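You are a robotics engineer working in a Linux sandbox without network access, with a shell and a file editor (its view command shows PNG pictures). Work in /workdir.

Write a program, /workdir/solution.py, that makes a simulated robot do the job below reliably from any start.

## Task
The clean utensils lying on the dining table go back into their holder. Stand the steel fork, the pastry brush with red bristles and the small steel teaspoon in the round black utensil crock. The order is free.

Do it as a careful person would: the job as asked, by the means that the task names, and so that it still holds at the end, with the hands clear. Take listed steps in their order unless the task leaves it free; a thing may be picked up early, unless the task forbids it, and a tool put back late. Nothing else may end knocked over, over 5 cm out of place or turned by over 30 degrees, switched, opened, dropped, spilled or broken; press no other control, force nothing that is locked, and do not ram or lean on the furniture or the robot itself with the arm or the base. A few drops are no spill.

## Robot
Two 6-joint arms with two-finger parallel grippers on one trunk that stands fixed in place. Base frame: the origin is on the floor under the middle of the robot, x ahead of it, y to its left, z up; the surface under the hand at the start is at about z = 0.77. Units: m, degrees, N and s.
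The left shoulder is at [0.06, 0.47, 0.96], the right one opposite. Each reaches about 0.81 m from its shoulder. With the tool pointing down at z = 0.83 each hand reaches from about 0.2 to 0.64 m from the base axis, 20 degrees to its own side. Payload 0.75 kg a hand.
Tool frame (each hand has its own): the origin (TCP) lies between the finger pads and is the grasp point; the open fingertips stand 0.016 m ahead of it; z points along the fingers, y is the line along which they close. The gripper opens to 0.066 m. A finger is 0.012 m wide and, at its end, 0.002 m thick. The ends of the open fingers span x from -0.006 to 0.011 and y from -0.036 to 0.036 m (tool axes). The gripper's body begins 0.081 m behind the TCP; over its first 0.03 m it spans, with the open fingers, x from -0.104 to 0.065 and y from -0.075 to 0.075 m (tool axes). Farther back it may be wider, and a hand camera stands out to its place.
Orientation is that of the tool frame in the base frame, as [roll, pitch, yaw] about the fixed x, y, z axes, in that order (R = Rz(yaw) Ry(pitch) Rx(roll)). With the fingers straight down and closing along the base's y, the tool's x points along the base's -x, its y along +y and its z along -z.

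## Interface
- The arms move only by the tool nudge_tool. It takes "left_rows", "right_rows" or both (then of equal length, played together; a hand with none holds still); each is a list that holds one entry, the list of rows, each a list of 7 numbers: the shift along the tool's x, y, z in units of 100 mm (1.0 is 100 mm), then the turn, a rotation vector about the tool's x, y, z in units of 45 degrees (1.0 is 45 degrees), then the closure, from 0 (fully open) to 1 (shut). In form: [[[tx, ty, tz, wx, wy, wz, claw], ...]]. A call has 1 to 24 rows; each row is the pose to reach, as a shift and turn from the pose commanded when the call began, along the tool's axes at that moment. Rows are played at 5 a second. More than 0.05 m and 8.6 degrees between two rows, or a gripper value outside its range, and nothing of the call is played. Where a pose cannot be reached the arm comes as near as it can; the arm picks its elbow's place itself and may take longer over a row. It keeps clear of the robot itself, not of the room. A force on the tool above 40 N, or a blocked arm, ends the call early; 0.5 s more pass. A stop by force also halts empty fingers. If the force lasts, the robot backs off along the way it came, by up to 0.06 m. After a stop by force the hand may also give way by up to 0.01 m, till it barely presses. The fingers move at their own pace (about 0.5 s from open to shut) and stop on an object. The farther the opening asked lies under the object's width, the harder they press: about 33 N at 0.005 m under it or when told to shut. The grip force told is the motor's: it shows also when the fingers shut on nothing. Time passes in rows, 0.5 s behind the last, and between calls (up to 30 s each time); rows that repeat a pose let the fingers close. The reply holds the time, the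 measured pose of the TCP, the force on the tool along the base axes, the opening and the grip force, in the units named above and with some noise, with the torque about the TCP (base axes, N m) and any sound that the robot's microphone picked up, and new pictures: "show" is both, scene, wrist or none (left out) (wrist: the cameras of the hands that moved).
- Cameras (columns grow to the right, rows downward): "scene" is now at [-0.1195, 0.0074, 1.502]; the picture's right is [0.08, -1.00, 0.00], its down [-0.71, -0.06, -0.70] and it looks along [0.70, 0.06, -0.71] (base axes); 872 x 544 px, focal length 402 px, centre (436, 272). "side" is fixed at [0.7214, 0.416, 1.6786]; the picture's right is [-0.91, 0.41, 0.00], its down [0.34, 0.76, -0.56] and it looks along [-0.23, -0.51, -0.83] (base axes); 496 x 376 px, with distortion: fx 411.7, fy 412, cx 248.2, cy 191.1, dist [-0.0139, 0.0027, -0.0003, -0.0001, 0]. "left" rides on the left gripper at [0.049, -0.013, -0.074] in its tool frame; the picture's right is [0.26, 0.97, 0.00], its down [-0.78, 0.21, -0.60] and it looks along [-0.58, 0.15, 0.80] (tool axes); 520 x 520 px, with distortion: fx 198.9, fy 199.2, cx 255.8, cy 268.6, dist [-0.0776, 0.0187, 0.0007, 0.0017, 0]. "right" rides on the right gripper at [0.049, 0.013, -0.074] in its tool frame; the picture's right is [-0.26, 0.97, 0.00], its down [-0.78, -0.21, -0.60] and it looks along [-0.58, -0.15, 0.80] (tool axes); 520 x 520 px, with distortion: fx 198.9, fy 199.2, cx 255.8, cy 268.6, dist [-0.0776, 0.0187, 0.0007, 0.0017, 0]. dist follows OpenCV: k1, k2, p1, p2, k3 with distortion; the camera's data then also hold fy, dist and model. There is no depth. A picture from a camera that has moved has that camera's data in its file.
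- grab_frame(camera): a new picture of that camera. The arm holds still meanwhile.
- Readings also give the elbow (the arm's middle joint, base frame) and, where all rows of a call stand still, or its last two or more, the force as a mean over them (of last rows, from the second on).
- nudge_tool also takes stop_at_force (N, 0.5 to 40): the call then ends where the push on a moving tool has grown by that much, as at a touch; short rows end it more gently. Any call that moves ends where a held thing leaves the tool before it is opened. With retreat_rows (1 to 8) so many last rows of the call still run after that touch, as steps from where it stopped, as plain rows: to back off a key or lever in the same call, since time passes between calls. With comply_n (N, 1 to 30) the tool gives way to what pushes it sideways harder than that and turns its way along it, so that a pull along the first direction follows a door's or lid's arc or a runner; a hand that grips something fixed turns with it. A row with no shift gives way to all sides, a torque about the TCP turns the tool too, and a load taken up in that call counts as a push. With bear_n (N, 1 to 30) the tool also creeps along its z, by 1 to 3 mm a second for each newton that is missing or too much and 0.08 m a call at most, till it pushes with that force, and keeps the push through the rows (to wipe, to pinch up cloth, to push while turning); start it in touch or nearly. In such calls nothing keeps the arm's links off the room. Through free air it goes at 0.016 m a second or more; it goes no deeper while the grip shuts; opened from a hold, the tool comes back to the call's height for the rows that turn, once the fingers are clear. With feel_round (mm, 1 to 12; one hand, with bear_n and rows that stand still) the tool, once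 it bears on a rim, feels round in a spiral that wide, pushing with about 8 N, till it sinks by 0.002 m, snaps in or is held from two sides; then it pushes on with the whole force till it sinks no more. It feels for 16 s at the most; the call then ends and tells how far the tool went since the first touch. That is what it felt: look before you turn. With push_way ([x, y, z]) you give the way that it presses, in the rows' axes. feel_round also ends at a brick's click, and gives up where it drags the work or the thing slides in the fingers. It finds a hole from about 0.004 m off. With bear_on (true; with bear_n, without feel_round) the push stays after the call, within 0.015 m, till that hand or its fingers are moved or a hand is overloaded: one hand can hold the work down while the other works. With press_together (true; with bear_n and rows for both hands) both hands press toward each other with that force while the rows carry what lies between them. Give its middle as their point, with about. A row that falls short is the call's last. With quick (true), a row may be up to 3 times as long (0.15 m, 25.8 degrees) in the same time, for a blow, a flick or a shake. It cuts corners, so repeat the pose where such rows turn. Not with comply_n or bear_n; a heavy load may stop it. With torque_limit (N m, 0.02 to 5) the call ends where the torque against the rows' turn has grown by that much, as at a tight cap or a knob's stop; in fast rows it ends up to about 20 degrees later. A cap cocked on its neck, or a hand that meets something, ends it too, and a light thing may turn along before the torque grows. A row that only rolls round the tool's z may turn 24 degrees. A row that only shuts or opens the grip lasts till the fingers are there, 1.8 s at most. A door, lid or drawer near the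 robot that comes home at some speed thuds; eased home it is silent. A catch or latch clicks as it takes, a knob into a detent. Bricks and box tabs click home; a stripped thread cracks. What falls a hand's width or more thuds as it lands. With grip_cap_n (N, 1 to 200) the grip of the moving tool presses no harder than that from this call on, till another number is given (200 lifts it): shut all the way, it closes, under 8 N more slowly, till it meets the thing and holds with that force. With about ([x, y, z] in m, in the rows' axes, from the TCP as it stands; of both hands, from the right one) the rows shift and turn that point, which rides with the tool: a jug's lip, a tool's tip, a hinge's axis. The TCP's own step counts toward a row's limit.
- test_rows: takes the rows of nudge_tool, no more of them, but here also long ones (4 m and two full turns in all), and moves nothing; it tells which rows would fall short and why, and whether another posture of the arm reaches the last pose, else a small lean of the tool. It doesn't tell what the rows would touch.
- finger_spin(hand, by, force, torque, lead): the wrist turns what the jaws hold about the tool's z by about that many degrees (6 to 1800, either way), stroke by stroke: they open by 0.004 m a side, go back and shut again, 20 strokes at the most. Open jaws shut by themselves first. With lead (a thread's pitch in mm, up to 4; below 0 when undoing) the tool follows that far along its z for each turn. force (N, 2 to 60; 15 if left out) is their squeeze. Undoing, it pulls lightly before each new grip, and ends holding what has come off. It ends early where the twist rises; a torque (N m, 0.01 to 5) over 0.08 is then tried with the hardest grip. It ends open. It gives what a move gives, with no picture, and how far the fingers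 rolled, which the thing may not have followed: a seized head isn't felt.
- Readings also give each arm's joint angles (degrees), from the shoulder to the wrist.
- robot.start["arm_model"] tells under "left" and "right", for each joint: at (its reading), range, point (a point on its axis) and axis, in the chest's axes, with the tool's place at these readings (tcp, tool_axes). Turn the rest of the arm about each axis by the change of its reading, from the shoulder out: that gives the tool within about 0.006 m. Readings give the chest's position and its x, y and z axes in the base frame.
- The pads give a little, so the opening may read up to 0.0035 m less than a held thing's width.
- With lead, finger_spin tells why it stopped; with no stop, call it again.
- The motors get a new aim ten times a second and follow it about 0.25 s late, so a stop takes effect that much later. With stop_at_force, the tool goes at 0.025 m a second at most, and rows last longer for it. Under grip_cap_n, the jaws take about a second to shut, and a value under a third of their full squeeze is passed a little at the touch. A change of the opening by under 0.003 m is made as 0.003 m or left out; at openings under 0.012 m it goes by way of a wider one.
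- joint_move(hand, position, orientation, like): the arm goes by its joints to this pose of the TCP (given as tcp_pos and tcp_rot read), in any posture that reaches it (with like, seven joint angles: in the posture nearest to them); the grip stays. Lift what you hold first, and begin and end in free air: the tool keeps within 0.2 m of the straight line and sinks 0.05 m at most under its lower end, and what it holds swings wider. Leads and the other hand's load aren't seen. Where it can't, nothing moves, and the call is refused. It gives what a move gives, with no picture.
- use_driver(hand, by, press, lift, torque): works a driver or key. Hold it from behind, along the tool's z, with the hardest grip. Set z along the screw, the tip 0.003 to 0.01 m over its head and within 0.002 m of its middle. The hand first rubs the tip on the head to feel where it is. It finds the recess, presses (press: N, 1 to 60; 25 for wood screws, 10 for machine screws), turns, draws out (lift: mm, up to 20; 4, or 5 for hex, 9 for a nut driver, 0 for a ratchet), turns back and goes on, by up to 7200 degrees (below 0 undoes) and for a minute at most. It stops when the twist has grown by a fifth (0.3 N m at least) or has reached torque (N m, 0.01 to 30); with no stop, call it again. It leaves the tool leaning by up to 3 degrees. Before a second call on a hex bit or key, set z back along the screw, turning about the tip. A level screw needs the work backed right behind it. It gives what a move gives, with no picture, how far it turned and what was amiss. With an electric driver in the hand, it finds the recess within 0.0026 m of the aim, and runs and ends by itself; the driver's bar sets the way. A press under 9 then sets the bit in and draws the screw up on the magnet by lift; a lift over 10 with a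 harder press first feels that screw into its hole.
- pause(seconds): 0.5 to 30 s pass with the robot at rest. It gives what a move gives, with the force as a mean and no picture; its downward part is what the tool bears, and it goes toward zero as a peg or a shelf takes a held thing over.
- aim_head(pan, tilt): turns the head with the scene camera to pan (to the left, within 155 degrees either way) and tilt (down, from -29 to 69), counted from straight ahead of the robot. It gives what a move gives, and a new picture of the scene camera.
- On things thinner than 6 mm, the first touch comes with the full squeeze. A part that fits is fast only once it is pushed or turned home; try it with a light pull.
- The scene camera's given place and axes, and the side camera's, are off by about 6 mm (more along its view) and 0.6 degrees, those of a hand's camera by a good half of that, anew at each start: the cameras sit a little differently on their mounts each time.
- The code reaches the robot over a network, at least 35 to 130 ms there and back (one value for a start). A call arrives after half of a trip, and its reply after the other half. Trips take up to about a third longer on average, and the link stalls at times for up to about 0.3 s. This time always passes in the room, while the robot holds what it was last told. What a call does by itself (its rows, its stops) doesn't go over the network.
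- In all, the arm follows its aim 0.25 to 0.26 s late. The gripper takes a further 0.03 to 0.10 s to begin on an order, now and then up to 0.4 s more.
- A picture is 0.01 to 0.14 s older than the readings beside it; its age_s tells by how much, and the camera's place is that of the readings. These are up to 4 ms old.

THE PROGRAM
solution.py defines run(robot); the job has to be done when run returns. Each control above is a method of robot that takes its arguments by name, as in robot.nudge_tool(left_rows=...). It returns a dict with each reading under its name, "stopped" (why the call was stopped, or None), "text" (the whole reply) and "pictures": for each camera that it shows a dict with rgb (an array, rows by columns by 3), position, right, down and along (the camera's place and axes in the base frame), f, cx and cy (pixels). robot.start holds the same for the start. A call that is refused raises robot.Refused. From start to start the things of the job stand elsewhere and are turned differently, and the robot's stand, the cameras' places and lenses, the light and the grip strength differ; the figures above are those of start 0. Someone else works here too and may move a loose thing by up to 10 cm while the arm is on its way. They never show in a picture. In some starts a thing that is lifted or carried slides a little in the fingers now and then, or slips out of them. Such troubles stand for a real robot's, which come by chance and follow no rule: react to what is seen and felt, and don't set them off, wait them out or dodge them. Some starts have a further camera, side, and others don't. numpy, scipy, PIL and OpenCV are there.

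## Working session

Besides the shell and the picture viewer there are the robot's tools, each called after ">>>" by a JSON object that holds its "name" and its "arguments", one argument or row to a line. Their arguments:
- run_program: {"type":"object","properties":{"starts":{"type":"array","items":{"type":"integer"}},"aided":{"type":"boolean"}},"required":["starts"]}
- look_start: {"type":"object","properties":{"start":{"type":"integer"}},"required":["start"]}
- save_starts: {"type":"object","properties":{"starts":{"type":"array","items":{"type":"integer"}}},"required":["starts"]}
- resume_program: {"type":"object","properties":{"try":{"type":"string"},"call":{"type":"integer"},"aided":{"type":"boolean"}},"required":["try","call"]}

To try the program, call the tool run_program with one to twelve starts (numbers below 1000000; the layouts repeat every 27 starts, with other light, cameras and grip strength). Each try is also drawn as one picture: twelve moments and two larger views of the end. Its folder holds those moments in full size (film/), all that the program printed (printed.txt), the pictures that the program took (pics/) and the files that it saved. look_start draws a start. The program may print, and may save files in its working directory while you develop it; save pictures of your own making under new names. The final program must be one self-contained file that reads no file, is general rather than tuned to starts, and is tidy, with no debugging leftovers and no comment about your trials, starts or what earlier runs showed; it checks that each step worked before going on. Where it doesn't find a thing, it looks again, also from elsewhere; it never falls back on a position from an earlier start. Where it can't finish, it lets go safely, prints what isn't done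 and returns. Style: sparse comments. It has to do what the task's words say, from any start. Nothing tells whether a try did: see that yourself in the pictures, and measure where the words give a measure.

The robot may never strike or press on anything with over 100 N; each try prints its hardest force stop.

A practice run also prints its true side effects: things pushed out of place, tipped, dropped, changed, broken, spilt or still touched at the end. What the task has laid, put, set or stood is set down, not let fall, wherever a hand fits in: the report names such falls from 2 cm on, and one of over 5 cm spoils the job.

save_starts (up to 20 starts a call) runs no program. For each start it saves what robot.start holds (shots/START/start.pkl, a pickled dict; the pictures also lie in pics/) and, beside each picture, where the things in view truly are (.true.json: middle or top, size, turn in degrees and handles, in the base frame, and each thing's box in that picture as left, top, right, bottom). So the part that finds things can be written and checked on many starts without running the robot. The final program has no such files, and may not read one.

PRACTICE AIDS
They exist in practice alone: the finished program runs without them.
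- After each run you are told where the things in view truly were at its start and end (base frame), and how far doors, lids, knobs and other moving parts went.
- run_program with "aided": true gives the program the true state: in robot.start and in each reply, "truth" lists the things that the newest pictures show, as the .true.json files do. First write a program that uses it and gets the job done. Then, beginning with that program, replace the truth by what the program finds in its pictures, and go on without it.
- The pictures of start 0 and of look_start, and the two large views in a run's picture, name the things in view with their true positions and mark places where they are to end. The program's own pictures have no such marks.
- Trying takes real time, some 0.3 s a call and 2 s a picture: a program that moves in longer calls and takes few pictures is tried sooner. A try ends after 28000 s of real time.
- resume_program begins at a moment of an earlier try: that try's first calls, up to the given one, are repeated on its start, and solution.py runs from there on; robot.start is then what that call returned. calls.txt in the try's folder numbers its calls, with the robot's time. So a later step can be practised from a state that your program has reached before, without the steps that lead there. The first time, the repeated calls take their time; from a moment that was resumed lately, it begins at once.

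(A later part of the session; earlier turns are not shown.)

```bash
cd /workdir && cat build.sh && wc -l src/* && cat src/a_geometry.py && cat src/c_plan.py
```

```text
#!/bin/sh
cd /workdir
cat src/a_geometry.py src/b_vision.py src/c_plan.py src/d_arm.py src/e_job.py > solution.py
for f in "$@"; do cat dev/$f.py >> solution.py; done
python3 -m py_compile solution.py && wc -l solution.py
  183 src/a_geometry.py
  266 src/b_vision.py
  310 src/c_plan.py
  133 src/d_arm.py
  263 src/e_job.py
 1155 total
"""Stand the teaspoon, the fork and the pastry brush in the utensil crock.

A pose is [x, y, z, heading, tilt, lean]: the pinch point between the fingertips, the bearing of
the plane between the jaws, the fingers' forward tilt in that plane and the plane's sideways lean.
"""
import itertools
from collections import namedtuple

import cv2
import numpy as np
from scipy import ndimage, optimize
from scipy.spatial.transform import Rotation

DEG = np.pi / 180
TABLE, FLOOR, RIM = 0.77, 0.777, 0.94
CROCK_TOP, CROCK_BASE, MOUTH = 0.075, 0.068, 0.070
BOTTLE_RADIUS, BOTTLE_TOP = 0.028, TABLE + 0.10
EDGE_FACE, FAR = 0.015, 0.92
TRUNK_FRONT, TRUNK_TOP = 0.135, 0.90

UNSEEN, GONE, SHOWS, CROCK_SHOWS = 0.15, 0.21, 0.38, 0.45

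# inset and balance: from the handle's end to the grips for standing it and for a level carry.
Kind = namedtuple("Kind", "length height inset balance stations widths")
KINDS = {
    "teaspoon": Kind(0.130, 0.005, 0.014, 0.045, (0, 0.090, 0.095, 0.102, 0.110, 0.119, 0.126, 0.130),
                     (0.0134, 0.0064, 0.0156, 0.0234, 0.026, 0.0234, 0.0156, 0.001)),
    "fork": Kind(0.180, 0.005, 0.020, 0.070, (0, 0.125, 0.126, 0.180), (0.0134, 0.007, 0.022, 0.022)),
    "pastry brush": Kind(0.206, 0.012, 0.035, 0.090, (0, 0.003, 0.010, 0.060, 0.100, 0.147, 0.148, 0.206),
                         (0.002, 0.013, 0.0186, 0.0172, 0.0186, 0.026, 0.036, 0.036)),
}

SIDE = {"right": 1.0, "left": -1.0}
UPPER, FORE, WRIST, PINCH = np.array([0.06, 0.0, 0.30]), 0.30, 0.20, 0.014
REACH = 0.597
JOINT_LOW = np.array([-170, -100, 5, -165, 14, -168]) * DEG
JOINT_HIGH = np.array([170, 70, 170, 165, 122, 168]) * DEG
FULL_OPENING = 0.066
GRIPPER_BLOCKS = [((-0.03, -0.075, -0.111), (0.03, 0.075, -0.08)), ((0.038, -0.026, -0.09), (0.065, 0.026, -0.066)),
                  ((-0.11, -0.025, -0.137), (-0.06, 0.025, -0.088)), ((-0.04, -0.035, -0.23), (0.04, 0.035, -0.11))]
UP = np.array([0, 0, 1.0, 0, 0, 0])


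class Trouble(Exception):
    """A step did not go as planned."""


def turn(axis, angle):
    i, j = (axis + 1) % 3, (axis + 2) % 3
    R = np.zeros(np.shape(angle) + (3, 3))
    R[..., axis, axis] = 1
    R[..., i, i] = R[..., j, j] = np.cos(angle)
    R[..., j, i], R[..., i, j] = np.sin(angle), -np.sin(angle)
    return R


def unit(angle):
    return np.stack([np.cos(angle), np.sin(angle)], -1)


def wrap(angle):
    return (angle + np.pi) % (2 * np.pi) - np.pi


def norm(v):
    return np.linalg.norm(v, axis=-1)


def grid(*axes):
    return [a.ravel() for a in np.meshgrid(*axes, indexing="ij")]


def poses(xy, z, heading, tilt, lean=0.0):
    return np.stack(np.broadcast_arrays(xy[..., 0], xy[..., 1], z, heading, tilt, lean), -1)


def shoulder(hand):
    return np.array([0.06, -0.47 * SIDE[hand], 0.96])


def bearing(hand, xy):
    d = xy - shoulder(hand)[:2]
    return np.arctan2(d[..., 1], d[..., 0])


def tool_axes(pose):
    return turn(2, pose[..., 3]) @ turn(0, pose[..., 5]) @ turn(1, np.pi - pose[..., 4])


def wrist_offset(hand, pose):
    return pose[..., :3] - (WRIST + PINCH) * tool_axes(pose)[..., 2] - shoulder(hand)


def forward(hand, q):
    """The TCP, the tool's axes and the elbow at these joint angles."""
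    s = SIDE[hand]
    upper = turn(2, s * q[..., 0]) @ turn(1, q[..., 1])
    fore = upper @ turn(1, q[..., 2])
    R = fore @ turn(2, s * q[..., 3]) @ turn(1, q[..., 4]) @ turn(2, s * q[..., 5])
    elbow = shoulder(hand) + upper @ UPPER
    return elbow + FORE * fore[..., 2] + WRIST * R[..., 2], R, elbow


def inverse(hand, pose):
    """Joint angles for the pose; one that lies too far out is drawn in level towards the shoulder."""
    s, w, upper = SIDE[hand], wrist_offset(hand, pose), norm(UPPER)
    out = np.minimum(norm(w[..., :2]), np.sqrt(np.maximum(REACH ** 2 - w[..., 2] ** 2, 0.01)))
    bend = np.arccos(np.clip((out ** 2 + w[..., 2] ** 2 - upper ** 2 - FORE ** 2) / (2 * upper * FORE), -1, 1))
    waist = np.arctan2(w[..., 1], w[..., 0])
    slope = np.arctan2(out, w[..., 2]) - np.arctan2(FORE * np.sin(bend), upper + FORE * np.cos(bend))
    lift = slope - np.arctan2(UPPER[0], UPPER[2])
    M = np.swapaxes(turn(2, waist) @ turn(1, slope + bend), -1, -2) @ tool_axes(pose)
    return np.stack([s * waist, lift, slope + bend - lift, s * np.arctan2(M[..., 1, 2], M[..., 0, 2]),
                     np.arccos(np.clip(M[..., 2, 2], -1, 1)), s * np.arctan2(M[..., 2, 1], -M[..., 2, 0])], -1)


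def in_range(q, margin=0.0):
    return np.all((q > JOINT_LOW + margin) & (q < JOINT_HIGH - margin), -1)


def pose_of(tcp, R):
    heading, lean = np.arctan2(-R[0, 1], R[1, 1]), np.arcsin(R[2, 1])
    fingers = (turn(2, heading) @ turn(0, lean)).T @ R[:, 2]
    return np.array([*(tcp + PINCH * R[:, 2]), heading, np.arctan2(fingers[0], -fingers[2]), lean])


def glide(hand, knots):
    """Joint path through the poses, turning the way that the wrist's range allows."""
    knots = np.array(knots)
    outward = bearing(hand, knots[:, :2])
    knots[:, 3] = outward + wrap(knots[:, 3] - outward)
    steps = np.abs(np.diff(knots, axis=0)) / [0.01, 0.01, 0.01, 3 * DEG, 3 * DEG, 3 * DEG]
    legs = [np.linspace(a, b, int(n) + 3)[1:] for a, b, n in zip(knots, knots[1:], steps.max(1))]
    return inverse(hand, np.vstack([knots[:1], *legs]))


def swing(start, goal):
    """Joint path that is straight in the joints."""
    return np.linspace(start, goal, int(np.abs(goal - start).max() / (3 * DEG)) + 3)


def smooth(path):
    return in_range(path, -3 * DEG).all() and np.abs(np.diff(path, axis=0)).max() < 20 * DEG


def width_at(kind, inset):
    return np.interp(inset, kind.stations, kind.widths)


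def finger_solids(opening):
    """The corners of each finger, in the tool frame."""
    z, half, thick = np.array([[0.016, -0.051, -0.07], [0.006, 0.027, 0.027], [0.002, 0.028, 0.028]])
    return np.array([np.vstack([np.column_stack([a * half, b * (opening / 2 + c * thick), z]) for a in (-1, 1) for c in (0, 1)])
                     for b in (-1, 1)])


def hull_points(opening, spacing):
    """Points on the fingers and the gripper's body, in the tool frame."""
    corners = finger_solids(opening).reshape(8, 3, 3)
    parts = [np.linspace(corners[:, 0], corners[:, 1], int(0.15 / spacing)).reshape(-1, 3), corners[:, 2]]
    for low, high in GRIPPER_BLOCKS:
        parts.append(np.column_stack(grid(*[np.linspace(a, b, int((b - a) / spacing) + 2) for a, b in zip(low, high)])))
    return np.vstack(parts)


# inset: from the handle's end to the pinch; angle: from the fingers' direction forward to the head.
Hold = namedtuple("Hold", "name inset angle")


def load_points(hold):
    """Points along the held utensil up to its head, in the tool frame."""
    s = np.linspace(0, KINDS[hold.name].length, 8) - hold.inset
    return [0, 0, PINCH] + s[:, None] * [-np.sin(hold.angle), 0, np.cos(hold.angle)]


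def placed(hand, q, points):
    tcp, R, _ = forward(hand, q)
    return tcp[..., None, :] + points @ np.swapaxes(R, -1, -2)


def gap_to_cylinder(points, centre, radius, top):
    side, above = norm(points[..., :2] - centre) - radius, points[..., 2] - top
    return np.where((side > 0) & (above > 0), np.hypot(side, above), np.maximum(side, above))


class Room:
    """What is known of the table and the things on it."""

    def __init__(self, outline):
        self.outline, self.crock, self.bottle = outline, None, None
        self.lying, self.standing, self.failed, self.misses = {}, {}, [], []

    def shift(self, by):
        """Take over the offset between two cameras' views of the same things."""
        self.crock, self.bottle = self.crock + by, None if self.bottle is None else self.bottle + by
        self.lying = {name: thing._replace(middle=thing.middle + by) for name, thing in self.lying.items()}

    def inside(self, xy):
        """Distance from the table's edge."""
        edge = np.roll(self.outline, -1, 0) - self.outline
        normal = np.column_stack([-edge[:, 1], edge[:, 0]]) / norm(edge)[:, None]
        return (xy @ normal.T - np.sum(normal * self.outline, 1)).min(-1)

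    def gap_to_tall(self, points, crock=True):
        gap = np.ones(points.shape[:-1])
        if crock:
            top = max([RIM] + [FLOOR + KINDS[name].length for name in self.standing])
            gap = gap_to_cylinder(points, self.crock, CROCK_TOP + 0.2 * (top - RIM), top)
        if self.bottle is not None:
            gap = np.minimum(gap, gap_to_cylinder(points, self.bottle, BOTTLE_RADIUS, BOTTLE_TOP))
        return gap

    def gap_to_lying(self, xy, but):
        gap = np.ones(xy.shape[:-1])
        for name, thing in self.lying.items():
            if name != but:
                kind, d = KINDS[name], xy - thing.middle
                along = np.clip(d @ unit(thing.yaw), -kind.length / 2, kind.length / 2)
                width = width_at(kind, along + kind.length / 2)
                gap = np.minimum(gap, norm(d - along[..., None] * unit(thing.yaw)) - width / 2)
        return gap

    def drop_risk(self, points):
        """How likely a thing that slips here is to go over the table's edge or to hit the bottle."""
        xy, spread = points[..., :2], 0.05 + 0.7 * np.minimum(points[..., 2] - TABLE, 0.18)
        risk = squeeze(self.inside(xy) / spread, 1, 0.3)
        return risk if self.bottle is None else risk + 0.4 * squeeze(norm(xy - self.bottle) / spread, 1, 0.3)

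    def clearance(self, hand, q, opening, hold=None, crock=True):
        """Least distance of gripper, forearm and load from the tall things, the table and the trunk."""
        local = hull_points(opening, 0.045)
        points = placed(hand, q, local)
        tcp, R, elbow = forward(hand, q)
        forearm = np.linspace(elbow, tcp - WRIST * R[..., 2], 7, axis=-2)
        gaps = [self.gap_to_tall(points, crock), self.gap_to_tall(forearm) - 0.035, points[..., local[:, 2] < -0.06, 2] - TABLE,
                np.maximum(points[..., 0] - TRUNK_FRONT, points[..., 2] - TRUNK_TOP - 0.03)]
        if hold:
            gaps.append(self.gap_to_tall(placed(hand, q, load_points(hold)), crock) - 0.012)
        return np.min([g.min(-1) for g in gaps], 0)


def squeeze(value, easy, tight):
    """Cost that rises from 0 at the easy value to 1 at the tight one."""
    return np.maximum((value - easy) / (tight - easy), 0) ** 2


def strain(hand, pose):
    """How awkward a pose is for the arm; infinite where it is out of reach."""
    q, reach = inverse(hand, pose), norm(wrist_offset(hand, pose))
    spare = np.minimum(q - JOINT_LOW, JOINT_HIGH - q)
    cost = squeeze(reach, 0.555, REACH) + squeeze(spare[..., 2:].min(-1), 20 * DEG, 4 * DEG)
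    cost += squeeze(np.abs(q[..., 3]), 90 * DEG, 150 * DEG) + 0.3 * (q[..., 5] / np.pi) ** 2
    return np.where((reach < REACH - 0.002) & (spare.min(-1) > 2 * DEG), cost, np.inf)


# top: the pose above the mouth; foot and upper: where the utensil's ends come to rest, from the crock's axis.
Release = namedtuple("Release", "cost pose top foot upper")


def lowered(way, share):
    """The pose at this share of the way down: straight through the mouth, then over to the foot's place."""
    aside = np.clip((share - 0.35) / 0.45, 0, 1)
    return way.top + (way.pose - way.top) * [aside, aside, share, 0, 0, 0]


def release(room, hand, hold, like=None):
    """How to let the held utensil down into the crock, already leaning towards a free part of the wall near its foot."""
    kind = KINDS[hold.name]
    drop, short = kind.length - hold.inset, kind.length < RIM - FLOOR
    heading, slant, offset, aside = grid(np.arange(0, 360, 6) * DEG, np.array([-16, -12, 12, 16] if short else [-13, -9, 9, 13]) * DEG,
                                         (0.012, 0.020) if short else (0.004, 0.014), [0] if short else (-0.022, 0, 0.022))
    wall, outward = unit(heading + np.pi * (slant > 0)), bearing(hand, room.crock)
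    foot = offset[:, None] * wall + aside[:, None] * unit(heading + np.pi / 2)
    upper = foot + (np.sqrt(0.065 ** 2 - aside ** 2) - offset)[:, None] * wall
    held = foot + drop * np.abs(np.sin(slant))[:, None] * wall
    pose = poses(room.crock + held, FLOOR + drop * np.cos(slant), outward + wrap(heading - outward), slant - hold.angle)
    cost = (0.6 if short else 0.3) * (offset < offset.max()) + (1.2 if short else 0.4) * (np.abs(slant) < slant.max()) + 0.3 * (aside != 0)
    cost += 0.5 * squeeze(np.abs(pose[:, 4]), 60 * DEG, 85 * DEG)
    cost += 1.0 * (hold.angle < 0) if short else squeeze(norm(held) + kind.height / 2, 0.046, 0.058)
    for name, other in room.standing.items():
        apart = norm(np.linspace(foot - other.foot, upper - other.upper, 4)).min(0)
        cost += (1.5 if name == "teaspoon" else 1) * squeeze(apart, 0.036, 0.018)
    if like is not None:
        cost += (norm(wrap(pose[:, 3:] - like[3:])) / (15 * DEG)) ** 2 + (norm(pose[:, :2] - like[:2]) / 0.04) ** 2
    keep = np.flatnonzero(norm(wrist_offset(hand, pose)) < REACH + (0.01 if like is not None else -0.015))
    keep = keep[np.argsort(cost[keep])[:500]]
    pose, foot, upper, cost = pose[keep], foot[keep], upper[keep], cost[keep]

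    # A utensil can only droop the way the fingers point, so it enters a little to the other side of the axis.
    entry = 0.008 * np.sign(hold.angle) * unit(pose[:, 3])
    top = pose + np.pad(entry - foot, ((0, 0), (0, 4))) + (RIM + 0.035 - FLOOR) * UP
    stray = norm(placed(hand, inverse(hand, top - 0.035 * UP), load_points(hold))[:, -1, :2] - room.crock)
    local = hull_points(width_at(kind, hold.inset) + 0.012, 0.013) - [0, 0, PINCH]
    points = pose[:, None, :3] + local[local[:, 2] > -0.155] @ np.swapaxes(tool_axes(pose), 1, 2)
    xy = points[..., :2] - room.crock
    below = RIM * (np.abs(norm(xy) - (MOUTH + CROCK_TOP) / 2) < 0.010)
    for name, other in room.standing.items():
        below = np.maximum(below, (FLOOR + KINDS[name].length) * (norm(xy - other.upper) < 0.025))
    fall = (below + 0.007 - points[..., 2]).max(-1, initial=0.003)
    pose[:, 2] += fall
    cost += strain(hand, pose) + (fall / 0.034) ** 2 + (fall > 0.05) + (like is None) * squeeze(stray, 0.012, 0.032)
    for k in np.argsort(cost)[:20]:
        if np.isfinite(cost[k]) and fall[k] < 0.075 and (stray[k] < 0.04 or like is not None):
            path = glide(hand, [top[k], pose[k]])
            if smooth(path) and room.clearance(hand, path, 0.02, crock=False).min() > 0.02:
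                return Release(cost[k], pose[k], top[k], foot[k], upper[k])
    return None


def table_poses(xy, heading, tilt):
    """Poses in which the fingertips' lowest corners touch the table at xy."""
    ahead = 0.003 * np.clip(tilt / (20 * DEG), -1, 1)
    return poses(xy + ahead[..., None] * unit(heading), TABLE + 0.002 * np.cos(tilt) + 0.006 * np.abs(np.sin(tilt)), heading, tilt)


def table_strain(hand, pose):
    cost = strain(hand, pose) + squeeze(norm(wrist_offset(hand, pose)), 0.56, 0.58)
    return cost + squeeze(pose[..., 4], 10 * DEG, 42 * DEG) + squeeze(pose[..., 4], -20 * DEG, -40 * DEG)


# slack: how far aside the open fingers may come down without landing on the utensil.
Grasp = namedtuple("Grasp", "cost hand pose hold opening slack")
CARRY_ANGLES = {way * np.pi / 2 - tilt * DEG: 0.0 for way in (1, -1) for tilt in range(-35, 41, 5)}


def standing_angles(room, hand, name):
    """The angles of a hold at the handle's end in which this hand can stand the utensil, with the cost of that."""
    releases = {a: release(room, hand, Hold(name, KINDS[name].inset, a)) for a in CARRY_ANGLES if abs(a) < 86 * DEG}
    return {angle: found.cost for angle, found in releases.items() if found}


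def grasps(room, hand, name, thing, angles):
    """Grasps at these angles, best first: on the handle's end, or nearer the middle and more askew if only to carry it."""
    kind, carry = KINDS[name], angles is CARRY_ANGLES
    insets = kind.balance * np.array([0.3, 0.65, 1.0, 1.35, 1.7, 2.1]) if carry else [kind.inset]
    inset, angle, skew = grid(insets, list(angles), (np.arange(-60, 61, 10) if carry else np.arange(-12, 13, 3)) * DEG)
    xy = thing.middle + (inset - kind.length / 2)[:, None] * unit(thing.yaw)
    pose = table_poses(xy, thing.yaw + skew + np.pi * (angle < 0), np.sign(angle) * np.pi / 2 - angle)
    taken = width_at(kind, inset) / 2 + np.abs(np.sin(skew)) * (0.006 + 0.6 * kind.height * np.tan(np.abs(pose[:, 4]) + 0.3))
    opening = np.minimum(2 * (taken + 0.0115) / np.cos(skew), FULL_OPENING)
    slack = opening / 2 * np.cos(skew) - taken
    cost = table_strain(hand, pose) + [angles[a] for a in angle] + (skew / ((20 if carry else 8) * DEG)) ** 2
    cost += 2 * carry * (inset / kind.balance - 1) ** 2 + 2 * squeeze(room.inside(xy), 0.025, 0.0) + squeeze(slack, 0.011, 0.007)
    for other in room.failed:
        cost += 1.5 * (norm(pose[:, :2] - other[:2]) < 0.03) * (norm(wrap(pose[:, 3:] - other[3:])) < 15 * DEG)
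    overhang = np.minimum(inset, kind.length - inset) - 1.5 * taken * np.abs(np.tan(skew))
    keep = np.flatnonzero(np.isfinite(cost) & (slack > 0.004) & (overhang > 0.01))
    keep = keep[np.argsort(cost[keep])[:600 if carry else 250]]
    inset, angle, skew, pose, opening, slack, cost = (a[keep] for a in (inset, angle, skew, pose, opening, slack, cost))

    gap = np.min([room.clearance(hand, inverse(hand, pose + z * UP), 0.05) + z / 4 for z in (0, 0.08)], 0)
    jaws = pose[:, None, :2] + np.linspace(-1, 1, 5)[:, None] * ((opening / 2 + 0.006)[:, None] * unit(pose[:, 3] + np.pi / 2))[:, None]
    span = np.linspace(0, kind.length, 8) - inset[:, None]
    swept = np.hstack([pose[:, None, :2] + span[..., None] * unit(thing.yaw + share * skew)[:, None] for share in (0.5, 1)])
    cost += 2 * squeeze(gap, 0.04, 0.018) + squeeze(room.gap_to_lying(jaws, name).min(-1), 0.012, 0.0)
    cost += squeeze(room.gap_to_tall(np.insert(swept, 2, TABLE, -1)).min(-1), 0.02, 0.0)
    return [Grasp(cost[k], hand, pose[k], Hold(name, inset[k], angle[k]), opening[k], slack[k]) for k in np.argsort(cost) if gap[k] > 0.012]


def staging(room, grasp, taker, angles):
    """Where a utensil held in this grasp is best laid for the taker: the cost and the hand's pose there."""
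    name, inset, angle = grasp.hold
    kind = KINDS[name]
    x, y, yaw = grid(np.arange(0.34, 0.70, 0.02), np.arange(-0.46, 0.47, 0.02), np.arange(0, 360, 15) * DEG)
    xy = np.column_stack([x, y])
    pose = table_poses(xy, yaw + np.pi * (angle < 0), np.full(len(x), grasp.pose[4]))
    cost = table_strain(grasp.hand, pose) + norm(xy - grasp.pose[:2]) / 0.4
    keep = np.isfinite(cost)
    xy, yaw, pose, cost = xy[keep], yaw[keep], pose[keep], cost[keep]
    body = xy[:, None] + (np.linspace(0, kind.length, 8) - inset)[:, None] * unit(yaw)[:, None]
    edge, others = room.inside(body).min(1), room.gap_to_lying(body, name).min(1)
    tall = room.gap_to_tall(np.insert(body, 2, TABLE, -1)).min(1)
    cost += squeeze(edge, 0.08, 0.04) + squeeze(others, 0.055, 0.03) + squeeze(tall, 0.07, 0.04)
    keep = np.flatnonzero((edge > 0.025) & (others > 0.024) & (tall > 0.028))
    handle = body[keep, 0] + kind.inset * unit(yaw[keep])
    hoped = np.min([table_strain(taker, table_poses(handle, yaw[keep] + np.pi * (a < 0), np.full(len(keep), np.sign(a) * np.pi / 2 - a))) + extra
                    for a, extra in angles.items()], 0)
    order = np.argsort(cost[keep] + hoped)[:400]
    keep, hoped = keep[order], hoped[order]
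    gap = room.clearance(grasp.hand, inverse(grasp.hand, pose[keep]), 0.05)
    cost[keep] += np.where(gap > 0.015, 2 * squeeze(gap, 0.04, 0.018), np.inf)
    best = np.inf, None
    for bound, k in sorted(zip(cost[keep] + hoped, keep))[:80]:
        if bound < best[0]:
            for taken in grasps(room, taker, name, Lying(body[k].mean(0), yaw[k], 0), angles)[:1]:
                best = min(best, (cost[k] + taken.cost, pose[k]), key=lambda option: option[0])
    return best


# spot: where the fingertips come down, along and across the utensil from its middle.
Rake = namedtuple("Rake", "cost hand pose spot stroke")


def crowding(room, name, middle, yaw):
    """How badly a utensil would lie there for taking it."""
    body = middle[..., None, :] + np.linspace(-0.5, 0.5, 7)[:, None] * KINDS[name].length * unit(yaw)[..., None, :]
    tall = room.gap_to_tall(np.insert(body, 2, TABLE, -1))
    reach = np.min([norm(middle - shoulder(hand)[:2]) for hand in SIDE], 0)
    cost = 3 * squeeze(tall, 0.12, 0.04).mean(-1) + squeeze(tall.min(-1), 0.015, 0.0) + squeeze(reach, 0.55, 0.62)
    return cost + squeeze(room.inside(body).min(-1), 0.06, 0.02) + squeeze(room.gap_to_lying(body, name).min(-1), 0.025, 0.0)


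def raking(room, name):
    """A stroke of the shut fingertips, from behind or on top of the utensil, out of a place where it is hard to grasp."""
    kind, thing = KINDS[name], room.lying[name]
    share, way, length, behind = grid(np.linspace(-0.42, 0.42, 7), np.arange(0, 360, 30) * DEG, (0.06, 0.1), (0, 1))
    width = width_at(kind, (share + 0.5) * kind.length)
    spot = np.column_stack([share * kind.length, -behind * np.sign(np.sin(way)) * (width / 2 + 0.013)])
    doubt = np.where(behind, squeeze(np.abs(np.cos(way)), 0.4, 0.5), 1.5 + 2.5 * (width < 0.018))
    start = thing.middle + spot @ turn(2, -thing.yaw)[:2, :2]
    way, yaw = thing.yaw + way, thing.yaw
    stroke = length[:, None] * unit(way)
    for _ in range(5):
        yaw = yaw + length / 6 * np.sin(way - yaw) * share / (kind.length * (share ** 2 + 0.08))
    gain = crowding(room, name, start + stroke - spot[:, :1] * unit(yaw), yaw) - crowding(room, name, thing.middle, np.array(thing.yaw))
    k, heading, tilt = grid(np.flatnonzero((gain < -0.3) & (doubt < 9)), np.arange(0, 360, 15) * DEG, np.array([-35, -20, 0, 20, 38]) * DEG)
    first, last = table_poses(start[k], heading, tilt), table_poses(start[k] + stroke[k], heading, tilt)
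    options = []
    for hand in SIDE:
        cost = gain[k] + table_strain(hand, first) + strain(hand, last) + doubt[k]
        cost += sum(1.5 * (norm(first[:, :2] - other[:2]) < 0.02) for other in room.failed)
        keep = np.flatnonzero(np.isfinite(cost))
        keep = keep[np.argsort(cost[keep])[:2000]]
        gap = np.min([room.clearance(hand, inverse(hand, pose[keep]), 0.02) for pose in (first, first + 0.08 * UP, last)], 0)
        cost[keep] += 2 * squeeze(gap, 0.04, 0.018)
        options += [Rake(cost[i], hand, first[i], spot[k[i]], stroke[k[i]]) for i in keep[gap > 0.01]]
    return min(options, key=lambda option: option.cost, default=None)


# taker is None if the grasping hand stands the utensil itself; angles are those of the hand that comes last.
Plan = namedtuple("Plan", "cost grasp taker angles")
RELAY_COST = 2.0


def plan(room, name):
    """The easiest next step for a utensil: to stand it, to lay it where it can be taken well, or to rake it free."""
    thing = room.lying[name]
    carries = {hand: grasps(room, hand, name, thing, CARRY_ANGLES) for hand in SIDE}
    easiest = min((found[0].cost for found in carries.values() if found), default=np.inf)
    if easiest > 7 and (rake := raking(room, name)) and rake.cost < easiest - 5:
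        return rake
    takers = {hand: angles for hand in SIDE if (angles := standing_angles(room, hand, name))}
    plans = [Plan(g.cost, g, None, angles) for hand, angles in takers.items() for g in grasps(room, hand, name, thing, angles)[:1]]
    for hand, (taker, angles) in itertools.product(SIDE, takers.items()):
        options = {}
        for grasp in carries[hand]:
            options.setdefault((grasp.hold.angle > 0, round(grasp.pose[4] / (25 * DEG))), grasp)
        for grasp in list(options.values())[:4]:
            if grasp.cost + RELAY_COST + min(angles.values()) < min([p.cost for p in plans], default=np.inf):
                plans.append(Plan(grasp.cost + RELAY_COST + staging(room, grasp, taker, angles)[0], grasp, taker, angles))
                if hand != taker and plans[-1].cost > 15:
                    cost = grasp.cost + 15 + staging(room, grasp, taker, CARRY_ANGLES)[0]
                    plans.append(Plan(cost, grasp, taker, CARRY_ANGLES))
    return min((p for p in plans if np.isfinite(p.cost)), key=lambda p: p.cost, default=None)


def route(room, hand, start, goal, opening, hold=None):
    """A joint path from start to goal with room to spare, which keeps a load over the table."""
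    local = np.vstack([finger_solids(opening)[:, 0], *([load_points(hold)] if hold else [])])
    ends = room.clearance(hand, inverse(hand, np.array([start, goal])), opening, hold).min()
    options = []
    drawn_in = -unit(bearing(hand, np.array([start[:2], goal[:2]])))
    shifts = [0 * drawn_in, 0.08 * drawn_in, 0.16 * drawn_in]
    if hold:
        shifts += [[share * ([0.58, room.outline[:, 1].mean()] - start[:2]), [0, 0]] for share in (0.35, 0.7)]
    for height, shift in itertools.product((0.0, 0.82, 0.85, 0.9, 0.96, 1.02, 1.08, 1.14, 1.2), shifts):
        vias = np.array([start, goal])
        vias[:, 2] = np.maximum(vias[:, 2], height)
        vias[:, :2] += shift
        for a, b in (vias, (vias[0], goal), (start, vias[1])):
            first, last = glide(hand, [start, a]), glide(hand, [b, goal])
            for middle in (glide(hand, [a, b]), swing(first[-1], last[0])):
                path = np.vstack([first, middle, last])
                if smooth(path):
                    points = placed(hand, path, local)
                    low = points[..., 2].min(-1) - TABLE
                    steps = norm(np.diff(points[:, [0, -1]], axis=0)).mean(1)
                    cost = steps.sum() + 0.3 * squeeze(low.min(), min(0.035, low[0], low[-1]), 0.0)
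                    cost += 0.1 * squeeze(path[:, 4].min(), 25 * DEG, 14 * DEG)
                    if hold:
                        cost += steps @ room.drop_risk(points[1:, [-8, -4]]).mean(1) / 0.15
                    if low.min() > min(0.015, low[0], low[-1]) - 0.003:
                        options.append((cost, path))
    best = np.inf, None
    for cost, path in sorted(options, key=lambda option: option[0]):
        if cost < best[0]:
            gap = room.clearance(hand, path[::2], opening, hold)
            cost += 0.5 * squeeze(gap, 0.055, 0.03).mean() + 0.3 * squeeze(gap.min(), min(0.045, ends), min(0.045, ends) - 0.01)
            if gap.min() > min(0.012, ends - 0.004) and cost < best[0]:
                best = cost, path
    if best[1] is None:
        raise Trouble("no free way for the arm")
    return best[1]
```

```bash
cd /workdir && cat src/d_arm.py && cat src/e_job.py
```

```text
class Arm:
    """One soft-jointed arm; its aim is led ahead of the wanted path by the joints' sag and friction."""

    def __init__(self, robot, hand):
        self.robot, self.hand = robot, hand
        self.opening, self.way, self.bias = FULL_OPENING, np.zeros(6), np.zeros((3, 6))
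        self.read(robot.start)
        self.aim, self.load = self.q, None

    def read(self, reply):
        self.q = np.delete(reply[self.hand + "_joint angles"], 2) * DEG
        self.tcp = np.array(reply[self.hand + "_tcp_pos"])
        self.axes = Rotation.from_euler("xyz", reply[self.hand + "_tcp_rot"], degrees=True).as_matrix()
        self.pose, self.width = pose_of(self.tcp, self.axes), reply[self.hand + "_width"]

    def look(self):
        view = self.robot.grab_frame(camera=self.hand)["pictures"][self.hand]
        return dict(view, fingers=self.tcp + finger_solids(self.width) @ self.axes.T, jaws=self.axes[:2, 1])

    def lag(self, q):
        lever = np.sin(q[1] + 0.2) + np.sin(q[1] + q[2])
        sag = np.array([0, 0.93 * lever, 0.2, 0, 0.1, 0])
        friction = np.array([0.13, 0.1 + 0.6 * lever, 0.45, 0.12, 0.25, 0.15])
        return (sag - self.way * friction) * DEG + self.bias[self.way.astype(int), np.arange(6)]

    def play(self, aims, **options):
        """Play joint aims as rows; False if the force reading stopped them."""
        (tcp0, R0, _), (tcp, R, _) = forward(self.hand, self.aim), forward(self.hand, np.array(aims))
        closure = np.full(len(aims), 1 - self.opening / FULL_OPENING)
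        rows = np.column_stack([(tcp - tcp0) @ R0 / 0.1, Rotation.from_matrix(R0.T @ R).as_rotvec() / (45 * DEG), closure])
        reply = self.robot.nudge_tool(**{self.hand + "_rows": [rows.tolist()]}, **options)
        self.read(reply)
        self.aim = self.q if reply["stopped"] else aims[-1]
        if reply["stopped"] and "force" not in reply["stopped"]:
            raise Trouble(reply["stopped"])
        return not reply["stopped"]

    def sweep(self, aims, pace):
        """Play joint aims so that each call starts and ends gently."""
        aims = np.array([self.aim, *aims])
        tcp, R, _ = forward(self.hand, aims)
        turned = Rotation.from_matrix(np.swapaxes(R[:-1], 1, 2) @ R[1:]).magnitude()
        turned = np.maximum(turned, np.abs(np.diff(aims, axis=0)).max(1) / 1.5)
        marks = np.append(0, np.cumsum(np.maximum(norm(np.diff(tcp, axis=0)) / 0.045, turned / (8 * DEG)))) / pace
        bounds = np.linspace(0, marks[-1], int(marks[-1] / 14) + 2)
        for a, b in zip(bounds, bounds[1:]):
            ease = (1 - np.cos(np.linspace(0, np.pi, int(1.6 * (b - a)) + 3)[1:])) / 2
            if not self.play(np.column_stack([np.interp(a + (b - a) * ease, marks, joint) for joint in aims.T])):
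                return False
        return True

    def follow(self, path, pace=1.0, learn=True):
        """Follow a joint path through free air."""
        for _ in range(6):
            path = path + np.linspace(1, 0, len(path))[:, None] * (self.q - path[0])
            aims, mark, travel = [], self.q, np.zeros(6)
            for q in path[1:]:
                moved = np.abs(q - mark) > 0.12 * DEG
                way = np.where(moved, np.sign(q - mark), self.way)
                travel = travel * (way == self.way) + moved * np.abs(q - mark)
                self.way, mark = way, np.where(moved, q, mark)
                aims.append(q - self.lag(q))
            if self.sweep(aims, pace):
                break
            at = norm(path[:-1] - self.q).argmin()
            # Near full reach friction alone trips the rows' force limit; a short joint move gets past that.
            if norm(wrist_offset(self.hand, self.pose)) > 0.565:
                self.hop(aims[min(at + 2, len(aims) - 1)])
                at += 3
                if at >= len(aims):
                    return
            path = path[at:]
        else:
            raise Trouble("the arm is held up")
        if learn:
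            miss = np.clip(self.q - path[-1], -DEG, DEG) * (travel > 0.3 * DEG)
            self.bias += 0.3 * miss
            self.bias[self.way.astype(int), np.arange(6)] += 0.3 * miss

    def move(self, knots, pace=1.0, learn=True):
        path = glide(self.hand, [self.pose, *knots])
        if not smooth(path):
            raise Trouble("the wrist cannot follow that way")
        self.follow(path, pace, learn)

    def settle(self, goal, tolerance=0.003):
        goal = pose_of(*forward(self.hand, inverse(self.hand, goal))[:2])
        for _ in range(2):
            if norm(self.pose[:2] - goal[:2]) > tolerance or abs(self.pose[2] - goal[2]) > 2 * tolerance:
                self.move([goal], 0.3)

    def grip(self, opening):
        self.opening = opening
        if not (self.play([self.aim] * 3) or self.play([self.aim] * 3)):
            raise Trouble("the fingers are held up")

    def check_load(self):
        if self.width < 0.003:
            raise Trouble("it has left the fingers")

    def let_go(self, by):
        self.grip(self.width + by)
        if self.width < self.opening - 0.006:
            raise Trouble("the fingers do not open")
        self.load = None

    def touch_down(self, goal):
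        """Sink until the table stops the fingertips, then take the push off."""
        self.move([goal + 0.003 * UP], 0.2, False)
        for depth in np.arange(0.001, 0.026, 0.004):
            height, aim = self.pose[2], inverse(self.hand, goal - depth * UP)
            if not self.sweep([aim - self.lag(aim)], 0.1) and self.pose[2] < goal[2] + 0.012:
                return
            if height - self.pose[2] < 0.0012 and self.pose[2] > goal[2] - depth + 0.001:
                break
        else:
            raise Trouble("no table under the fingertips")
        self.sweep([inverse(self.hand, self.pose + 0.002 * UP)], 0.3)

    def hop(self, aim):
        """A joint move, which also fixes the pose that the robot counts its rows from."""
        tcp, R, _ = forward(self.hand, aim)
        angles = Rotation.from_matrix(R).as_euler("xyz", degrees=True)
        self.read(self.robot.joint_move(hand=self.hand, position=tcp.tolist(), orientation=angles.tolist(),
                                        like=np.insert(aim / DEG, 2, 0).tolist()))
        self.aim = aim

    def rest_at(self, pose):
        self.hop(inverse(self.hand, pose))
        self.way = np.zeros(6)
        self.bias -= self.bias[1:].mean(0) / 2


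class Job:
    def __init__(self, robot):
        self.robot, self.room, self.crock = robot, None, None
        self.arms = {hand: Arm(robot, hand) for hand in SIDE}
        self.todo, self.tries, self.sought = list(KINDS), dict.fromkeys(KINDS, 0), set()

    def travel(self, arm, goal, pace=1.0):
        hold = arm.load.hold if arm.load else None
        arm.follow(route(self.room, arm.hand, arm.pose, goal, max(arm.opening, arm.width), hold), pace)

    def clear_hands(self):
        """Put back whatever is still held and take both hands out of the way."""
        for arm in self.arms.values():
            if arm.load and arm.width > 0.003:
                self.lay_down(arm, arm.load.pose)
            arm.load = None
            if arm.pose[2] < 0.84:
                arm.grip(max(arm.opening, 0.03))
                arm.move([arm.pose + 0.05 * UP], 0.5)
            rest = np.array([0.27, -0.45 * SIDE[arm.hand], 1.12, 0, 0, 0])
            if norm(arm.pose[:3] - rest[:3]) > 0.02:
                if self.room:
                    self.travel(arm, rest)
                arm.rest_at(rest)

    def survey(self):
        for pan, tilt in ((0, 47), (-20, 38), (20, 38)):
            view = self.robot.aim_head(pan=pan, tilt=tilt)["pictures"]["scene"]
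            self.crock, score = find_crock(view, (0.62, 0), (0.28, 0.56))
            if score > CROCK_SHOWS:
                break
        else:
            raise Trouble("the crock is not to be seen")
        room = self.room = self.room or Room(find_table(view))
        bottle = find_bottle(view, room)
        room.crock, room.bottle = self.crock, room.bottle if bottle is None else bottle
        room.lying = find_utensils(view, room, (0.55, room.outline[:, 1].mean()), 0.5, self.todo)
        self.todo = [name for name in KINDS if name in self.todo or name in room.lying]
        note("survey", room.crock, room.lying, score)

    def search(self, name):
        """Look for a utensil with the hands' cameras: on both sides of the crock, then over the open table."""
        room = self.room
        away = np.arctan2(room.crock[1], room.crock[0])
        spots = [room.crock + 0.08 * unit(away) + 0.16 * unit(away + side * np.pi / 2) for side in (1, -1)]
        for spot in spots + [np.array([0.55, room.outline[:, 1].mean() + y]) for y in (0.2, -0.2)]:
            arm = self.arms["left" if spot[1] > 0.05 else "right"]
            pose = poses(spot, 1.1, bearing(arm.hand, spot), 20 * DEG)
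            arm.opening = FULL_OPENING
            self.travel(arm, pose_of(*forward(arm.hand, inverse(arm.hand, pose - 0.03 * np.r_[unit(pose[3]), 0, 0, 0, 0]))[:2]))
            found = find_utensils(arm.look(), room, spot, 0.25, self.todo)
            note("search", spot, found)
            self.clear_hands()
            if name in found:
                room.lying[name] = found[name]
                return
        self.sought.add(name)

    def sight(self, arm, name, pose):
        """Come over the utensil and find it with the hand's camera."""
        room, expected = self.room, self.room.lying[name].middle
        arm.opening = FULL_OPENING
        self.travel(arm, pose + 0.09 * UP)
        seen = find_utensils(arm.look(), room, expected, 0.07, self.todo).get(name)
        note("sight", seen)
        if seen is None:
            room.misses.append(expected)
            raise Trouble("it is not where it was seen")
        room.shift(np.clip(seen.middle - expected, -0.02, 0.02))
        room.lying[name] = seen

    def look_closely(self, arm, name, table=TABLE):
        """Refine the utensil's place, if enough of it shows."""
        view, known = arm.look(), self.room.lying[name]
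        maps = shades(view)
        fits = [fit_utensil(view, maps, name, [*known.middle + turn(2, known.yaw)[:2, :2] @ shift, known.yaw], table)
                for shift in ((0, 0), (0, 0.005), (0, -0.005), (0.012, 0), (-0.012, 0))]
        best = max(fits, key=lambda fit: fit.score)
        note("closely", best)
        if best.score < GONE:
            raise Trouble("it is no longer there")
        if best.score > SHOWS - 0.05:
            self.room.lying[name] = best

    def rake(self, name, step):
        arm = self.arms[step.hand]

        def goal():
            thing = self.room.lying[name]
            return table_poses(thing.middle + turn(2, thing.yaw)[:2, :2] @ step.spot, *step.pose[3:5])

        self.sight(arm, name, step.pose)
        arm.move([goal() + 0.07 * UP, goal() + 0.03 * UP], 0.4)
        self.look_closely(arm, name)
        arm.grip(0)
        arm.settle(goal() + 0.018 * UP)
        arm.touch_down(goal())
        start = arm.pose - 0.005 * UP
        arm.move([start, start + [*step.stroke, 0, 0, 0, 0]], 0.2, False)
        arm.move([arm.pose + 0.08 * UP], 0.5, False)

    def refit(self, grasp, angles):
        """The grasp on the utensil as it is now seen that is most like this one."""
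        def change(other):
            return np.abs(wrap(other.pose[3:] - grasp.pose[3:])).sum() / (8 * DEG) + norm(other.pose[:2] - grasp.pose[:2]) / 0.03

        options = grasps(self.room, grasp.hand, grasp.hold.name, self.room.lying[grasp.hold.name], angles)
        best = min(options, key=lambda option: option.cost + change(option), default=None)
        if best is None or change(best) > 6 or best.cost > grasp.cost + 6:
            raise Trouble("it cannot be taken as planned")
        note("refit", best)
        return best

    def pick(self, grasp, angles):
        """Take the utensil, aiming with the hand's camera."""
        arm, room, name = self.arms[grasp.hand], self.room, grasp.hold.name
        kind = KINDS[name]
        self.sight(arm, name, grasp.pose)
        grasp = self.refit(grasp, angles)
        arm.opening = grasp.opening
        arm.move([grasp.pose + 0.07 * UP, grasp.pose + 0.03 * UP], 0.4)
        self.look_closely(arm, name)
        grasp = self.refit(grasp, angles)
        goal, inset, arm.opening = grasp.pose, grasp.hold.inset, grasp.opening
        for _ in range(3):
            arm.settle(goal + 0.018 * UP)
            arm.touch_down(goal)
            self.look_closely(arm, name, TABLE + min(arm.pose[2] - goal[2], 0.005))
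            thing = room.lying[name]
            goal = table_poses(thing.middle + (inset - kind.length / 2) * unit(thing.yaw), goal[3], goal[4])
            ahead, aside = (arm.pose[:2] - goal[:2]) @ turn(2, thing.yaw)[:2, :2]
            note("touch", ahead, aside, arm.pose[2] - goal[2])
            if abs(aside) < max(0.6 * grasp.slack, 0.004) and -max(0.004, 0.3 * inset) < ahead < max(0.007, 0.3 * inset):
                break
            arm.move([arm.pose + 0.018 * UP], 0.3, False)
        else:
            raise Trouble("the fingers do not come down beside it")
        arm.grip(0)
        if not 0.003 < arm.width < max(kind.widths) + 0.003:
            room.misses.append(room.lying[name].middle)
            raise Trouble("the fingers missed it")
        arm.load = grasp._replace(hold=Hold(name, inset + ahead, np.sign(grasp.hold.angle) * np.pi / 2 - arm.pose[4]))
        room.misses.clear()
        self.sought.clear()
        arm.move([arm.pose + 0.04 * UP], 0.4, False)
        arm.check_load()
        return arm

    def lay_down(self, arm, goal):
        self.travel(arm, goal + 0.04 * UP, 0.6)
        arm.check_load()
        arm.touch_down(goal)
        arm.let_go(0.026)
        arm.move([arm.pose + 0.07 * UP], 0.5)

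    def relay(self, step):
        """Lay the utensil where it can be taken by the end of its handle."""
        arm = self.pick(step.grasp, CARRY_ANGLES)
        goal = staging(self.room, arm.load, step.taker, step.angles)[1]
        if goal is None:
            raise Trouble("there is no free place to lay it")
        self.lay_down(arm, goal)

    def crock_moved(self):
        crock, score = find_crock(self.robot.grab_frame(camera="scene")["pictures"]["scene"], self.crock, (0.13, 0.13))
        note("crock", crock, score)
        moved = score > CROCK_SHOWS and norm(crock - self.crock) > 0.012
        if moved:
            self.room.crock = self.crock = crock
        return moved

    def way_in(self, arm, like=None):
        way = release(self.room, arm.hand, arm.load.hold, like)
        if way is None:
            raise Trouble("there is no way into the crock")
        note("release", way, arm.load.hold)
        return way

    def stand(self, step):
        arm, room = self.pick(step.grasp, step.angles), self.room
        room.crock = self.crock
        name, way, rise = arm.load.hold.name, self.way_in(arm), 0.0

        def level(share):
            return lowered(way, share) + rise * UP

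        self.travel(arm, way.top, 0.7)
        if self.crock_moved():
            way = self.way_in(arm)
            self.travel(arm, way.top, 0.7)
        try:
            for shares in ([0.35, 0.6], [0.6, 0.8, 0.87]):
                arm.move([level(share) for share in shares], 0.4)
                rim = find_rim(arm.look(), room.crock)
                note("rim", rim)
                if rim is not None:
                    # The hand's camera judges the rim's distance less well than its bearing.
                    ahead = np.sign(way.pose[4]) * unit(way.pose[3])
                    room.crock = rim[:2] - ahead * ((rim[:2] - self.crock) @ ahead + 0.007) / 2
                    rise, way = np.clip(rim[2] - RIM, -0.006, 0.008), self.way_in(arm, way.pose)
                elif shares[-1] == 0.6 and self.crock_moved():
                    raise Trouble("the crock has been moved")
            arm.settle(level(0.87))
            arm.move([level(1)], 0.15, False)
            arm.check_load()
            debug_look(arm)
            arm.let_go(0.011)
            self.todo.remove(name)
            room.standing[name] = way
        finally:
            arm.move([level(0) if arm.load else arm.pose + 0.1 * UP], 0.4, False)

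    def advance(self, name):
        """Take the next step with this utensil; False if there is none."""
        room = self.room
        if name not in room.lying and name not in self.sought:
            self.search(name)
        if name not in room.lying:
            return False
        room.standing.pop(name, None)
        step = plan(room, name)
        note("plan", step and step._replace(**{"angles": None} if isinstance(step, Plan) else {}))
        if isinstance(step, Rake):
            self.tries[name] += 1
            room.failed.append(step.pose)
            self.rake(name, step)
        elif step:
            try:
                (self.relay if step.taker else self.stand)(step)
            except Trouble:
                room.failed.append(step.grasp.pose)
                raise
        return step is not None

    def step(self):
        """Go on with one of the utensils, putting off those that keep giving trouble."""
        for name in sorted(self.todo, key=lambda name: self.tries[name] // 4):
            try:
                if self.tries[name] < 12 and self.advance(name):
                    return True
            except (Trouble, self.robot.Refused) as trouble:
                print(f"{name}: {str(trouble).split(';')[0]}")
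                self.tries[name] += 1
                return True
        return False


def run(robot):
    job = Job(robot)
    for steps_left in range(36, -3, -1):
        try:
            job.clear_hands()
            job.survey()
            if steps_left <= 0 or not job.step():
                break
        except (Trouble, robot.Refused) as trouble:
            print(str(trouble).split(";")[0])
    for name in job.todo:
        print(f"Not done: the {name} " + ("still lies on the table." if job.room and name in job.room.lying else "is not to be seen."))
    if not job.todo:
        print("The teaspoon, the fork and the pastry brush stand in the crock.")
```

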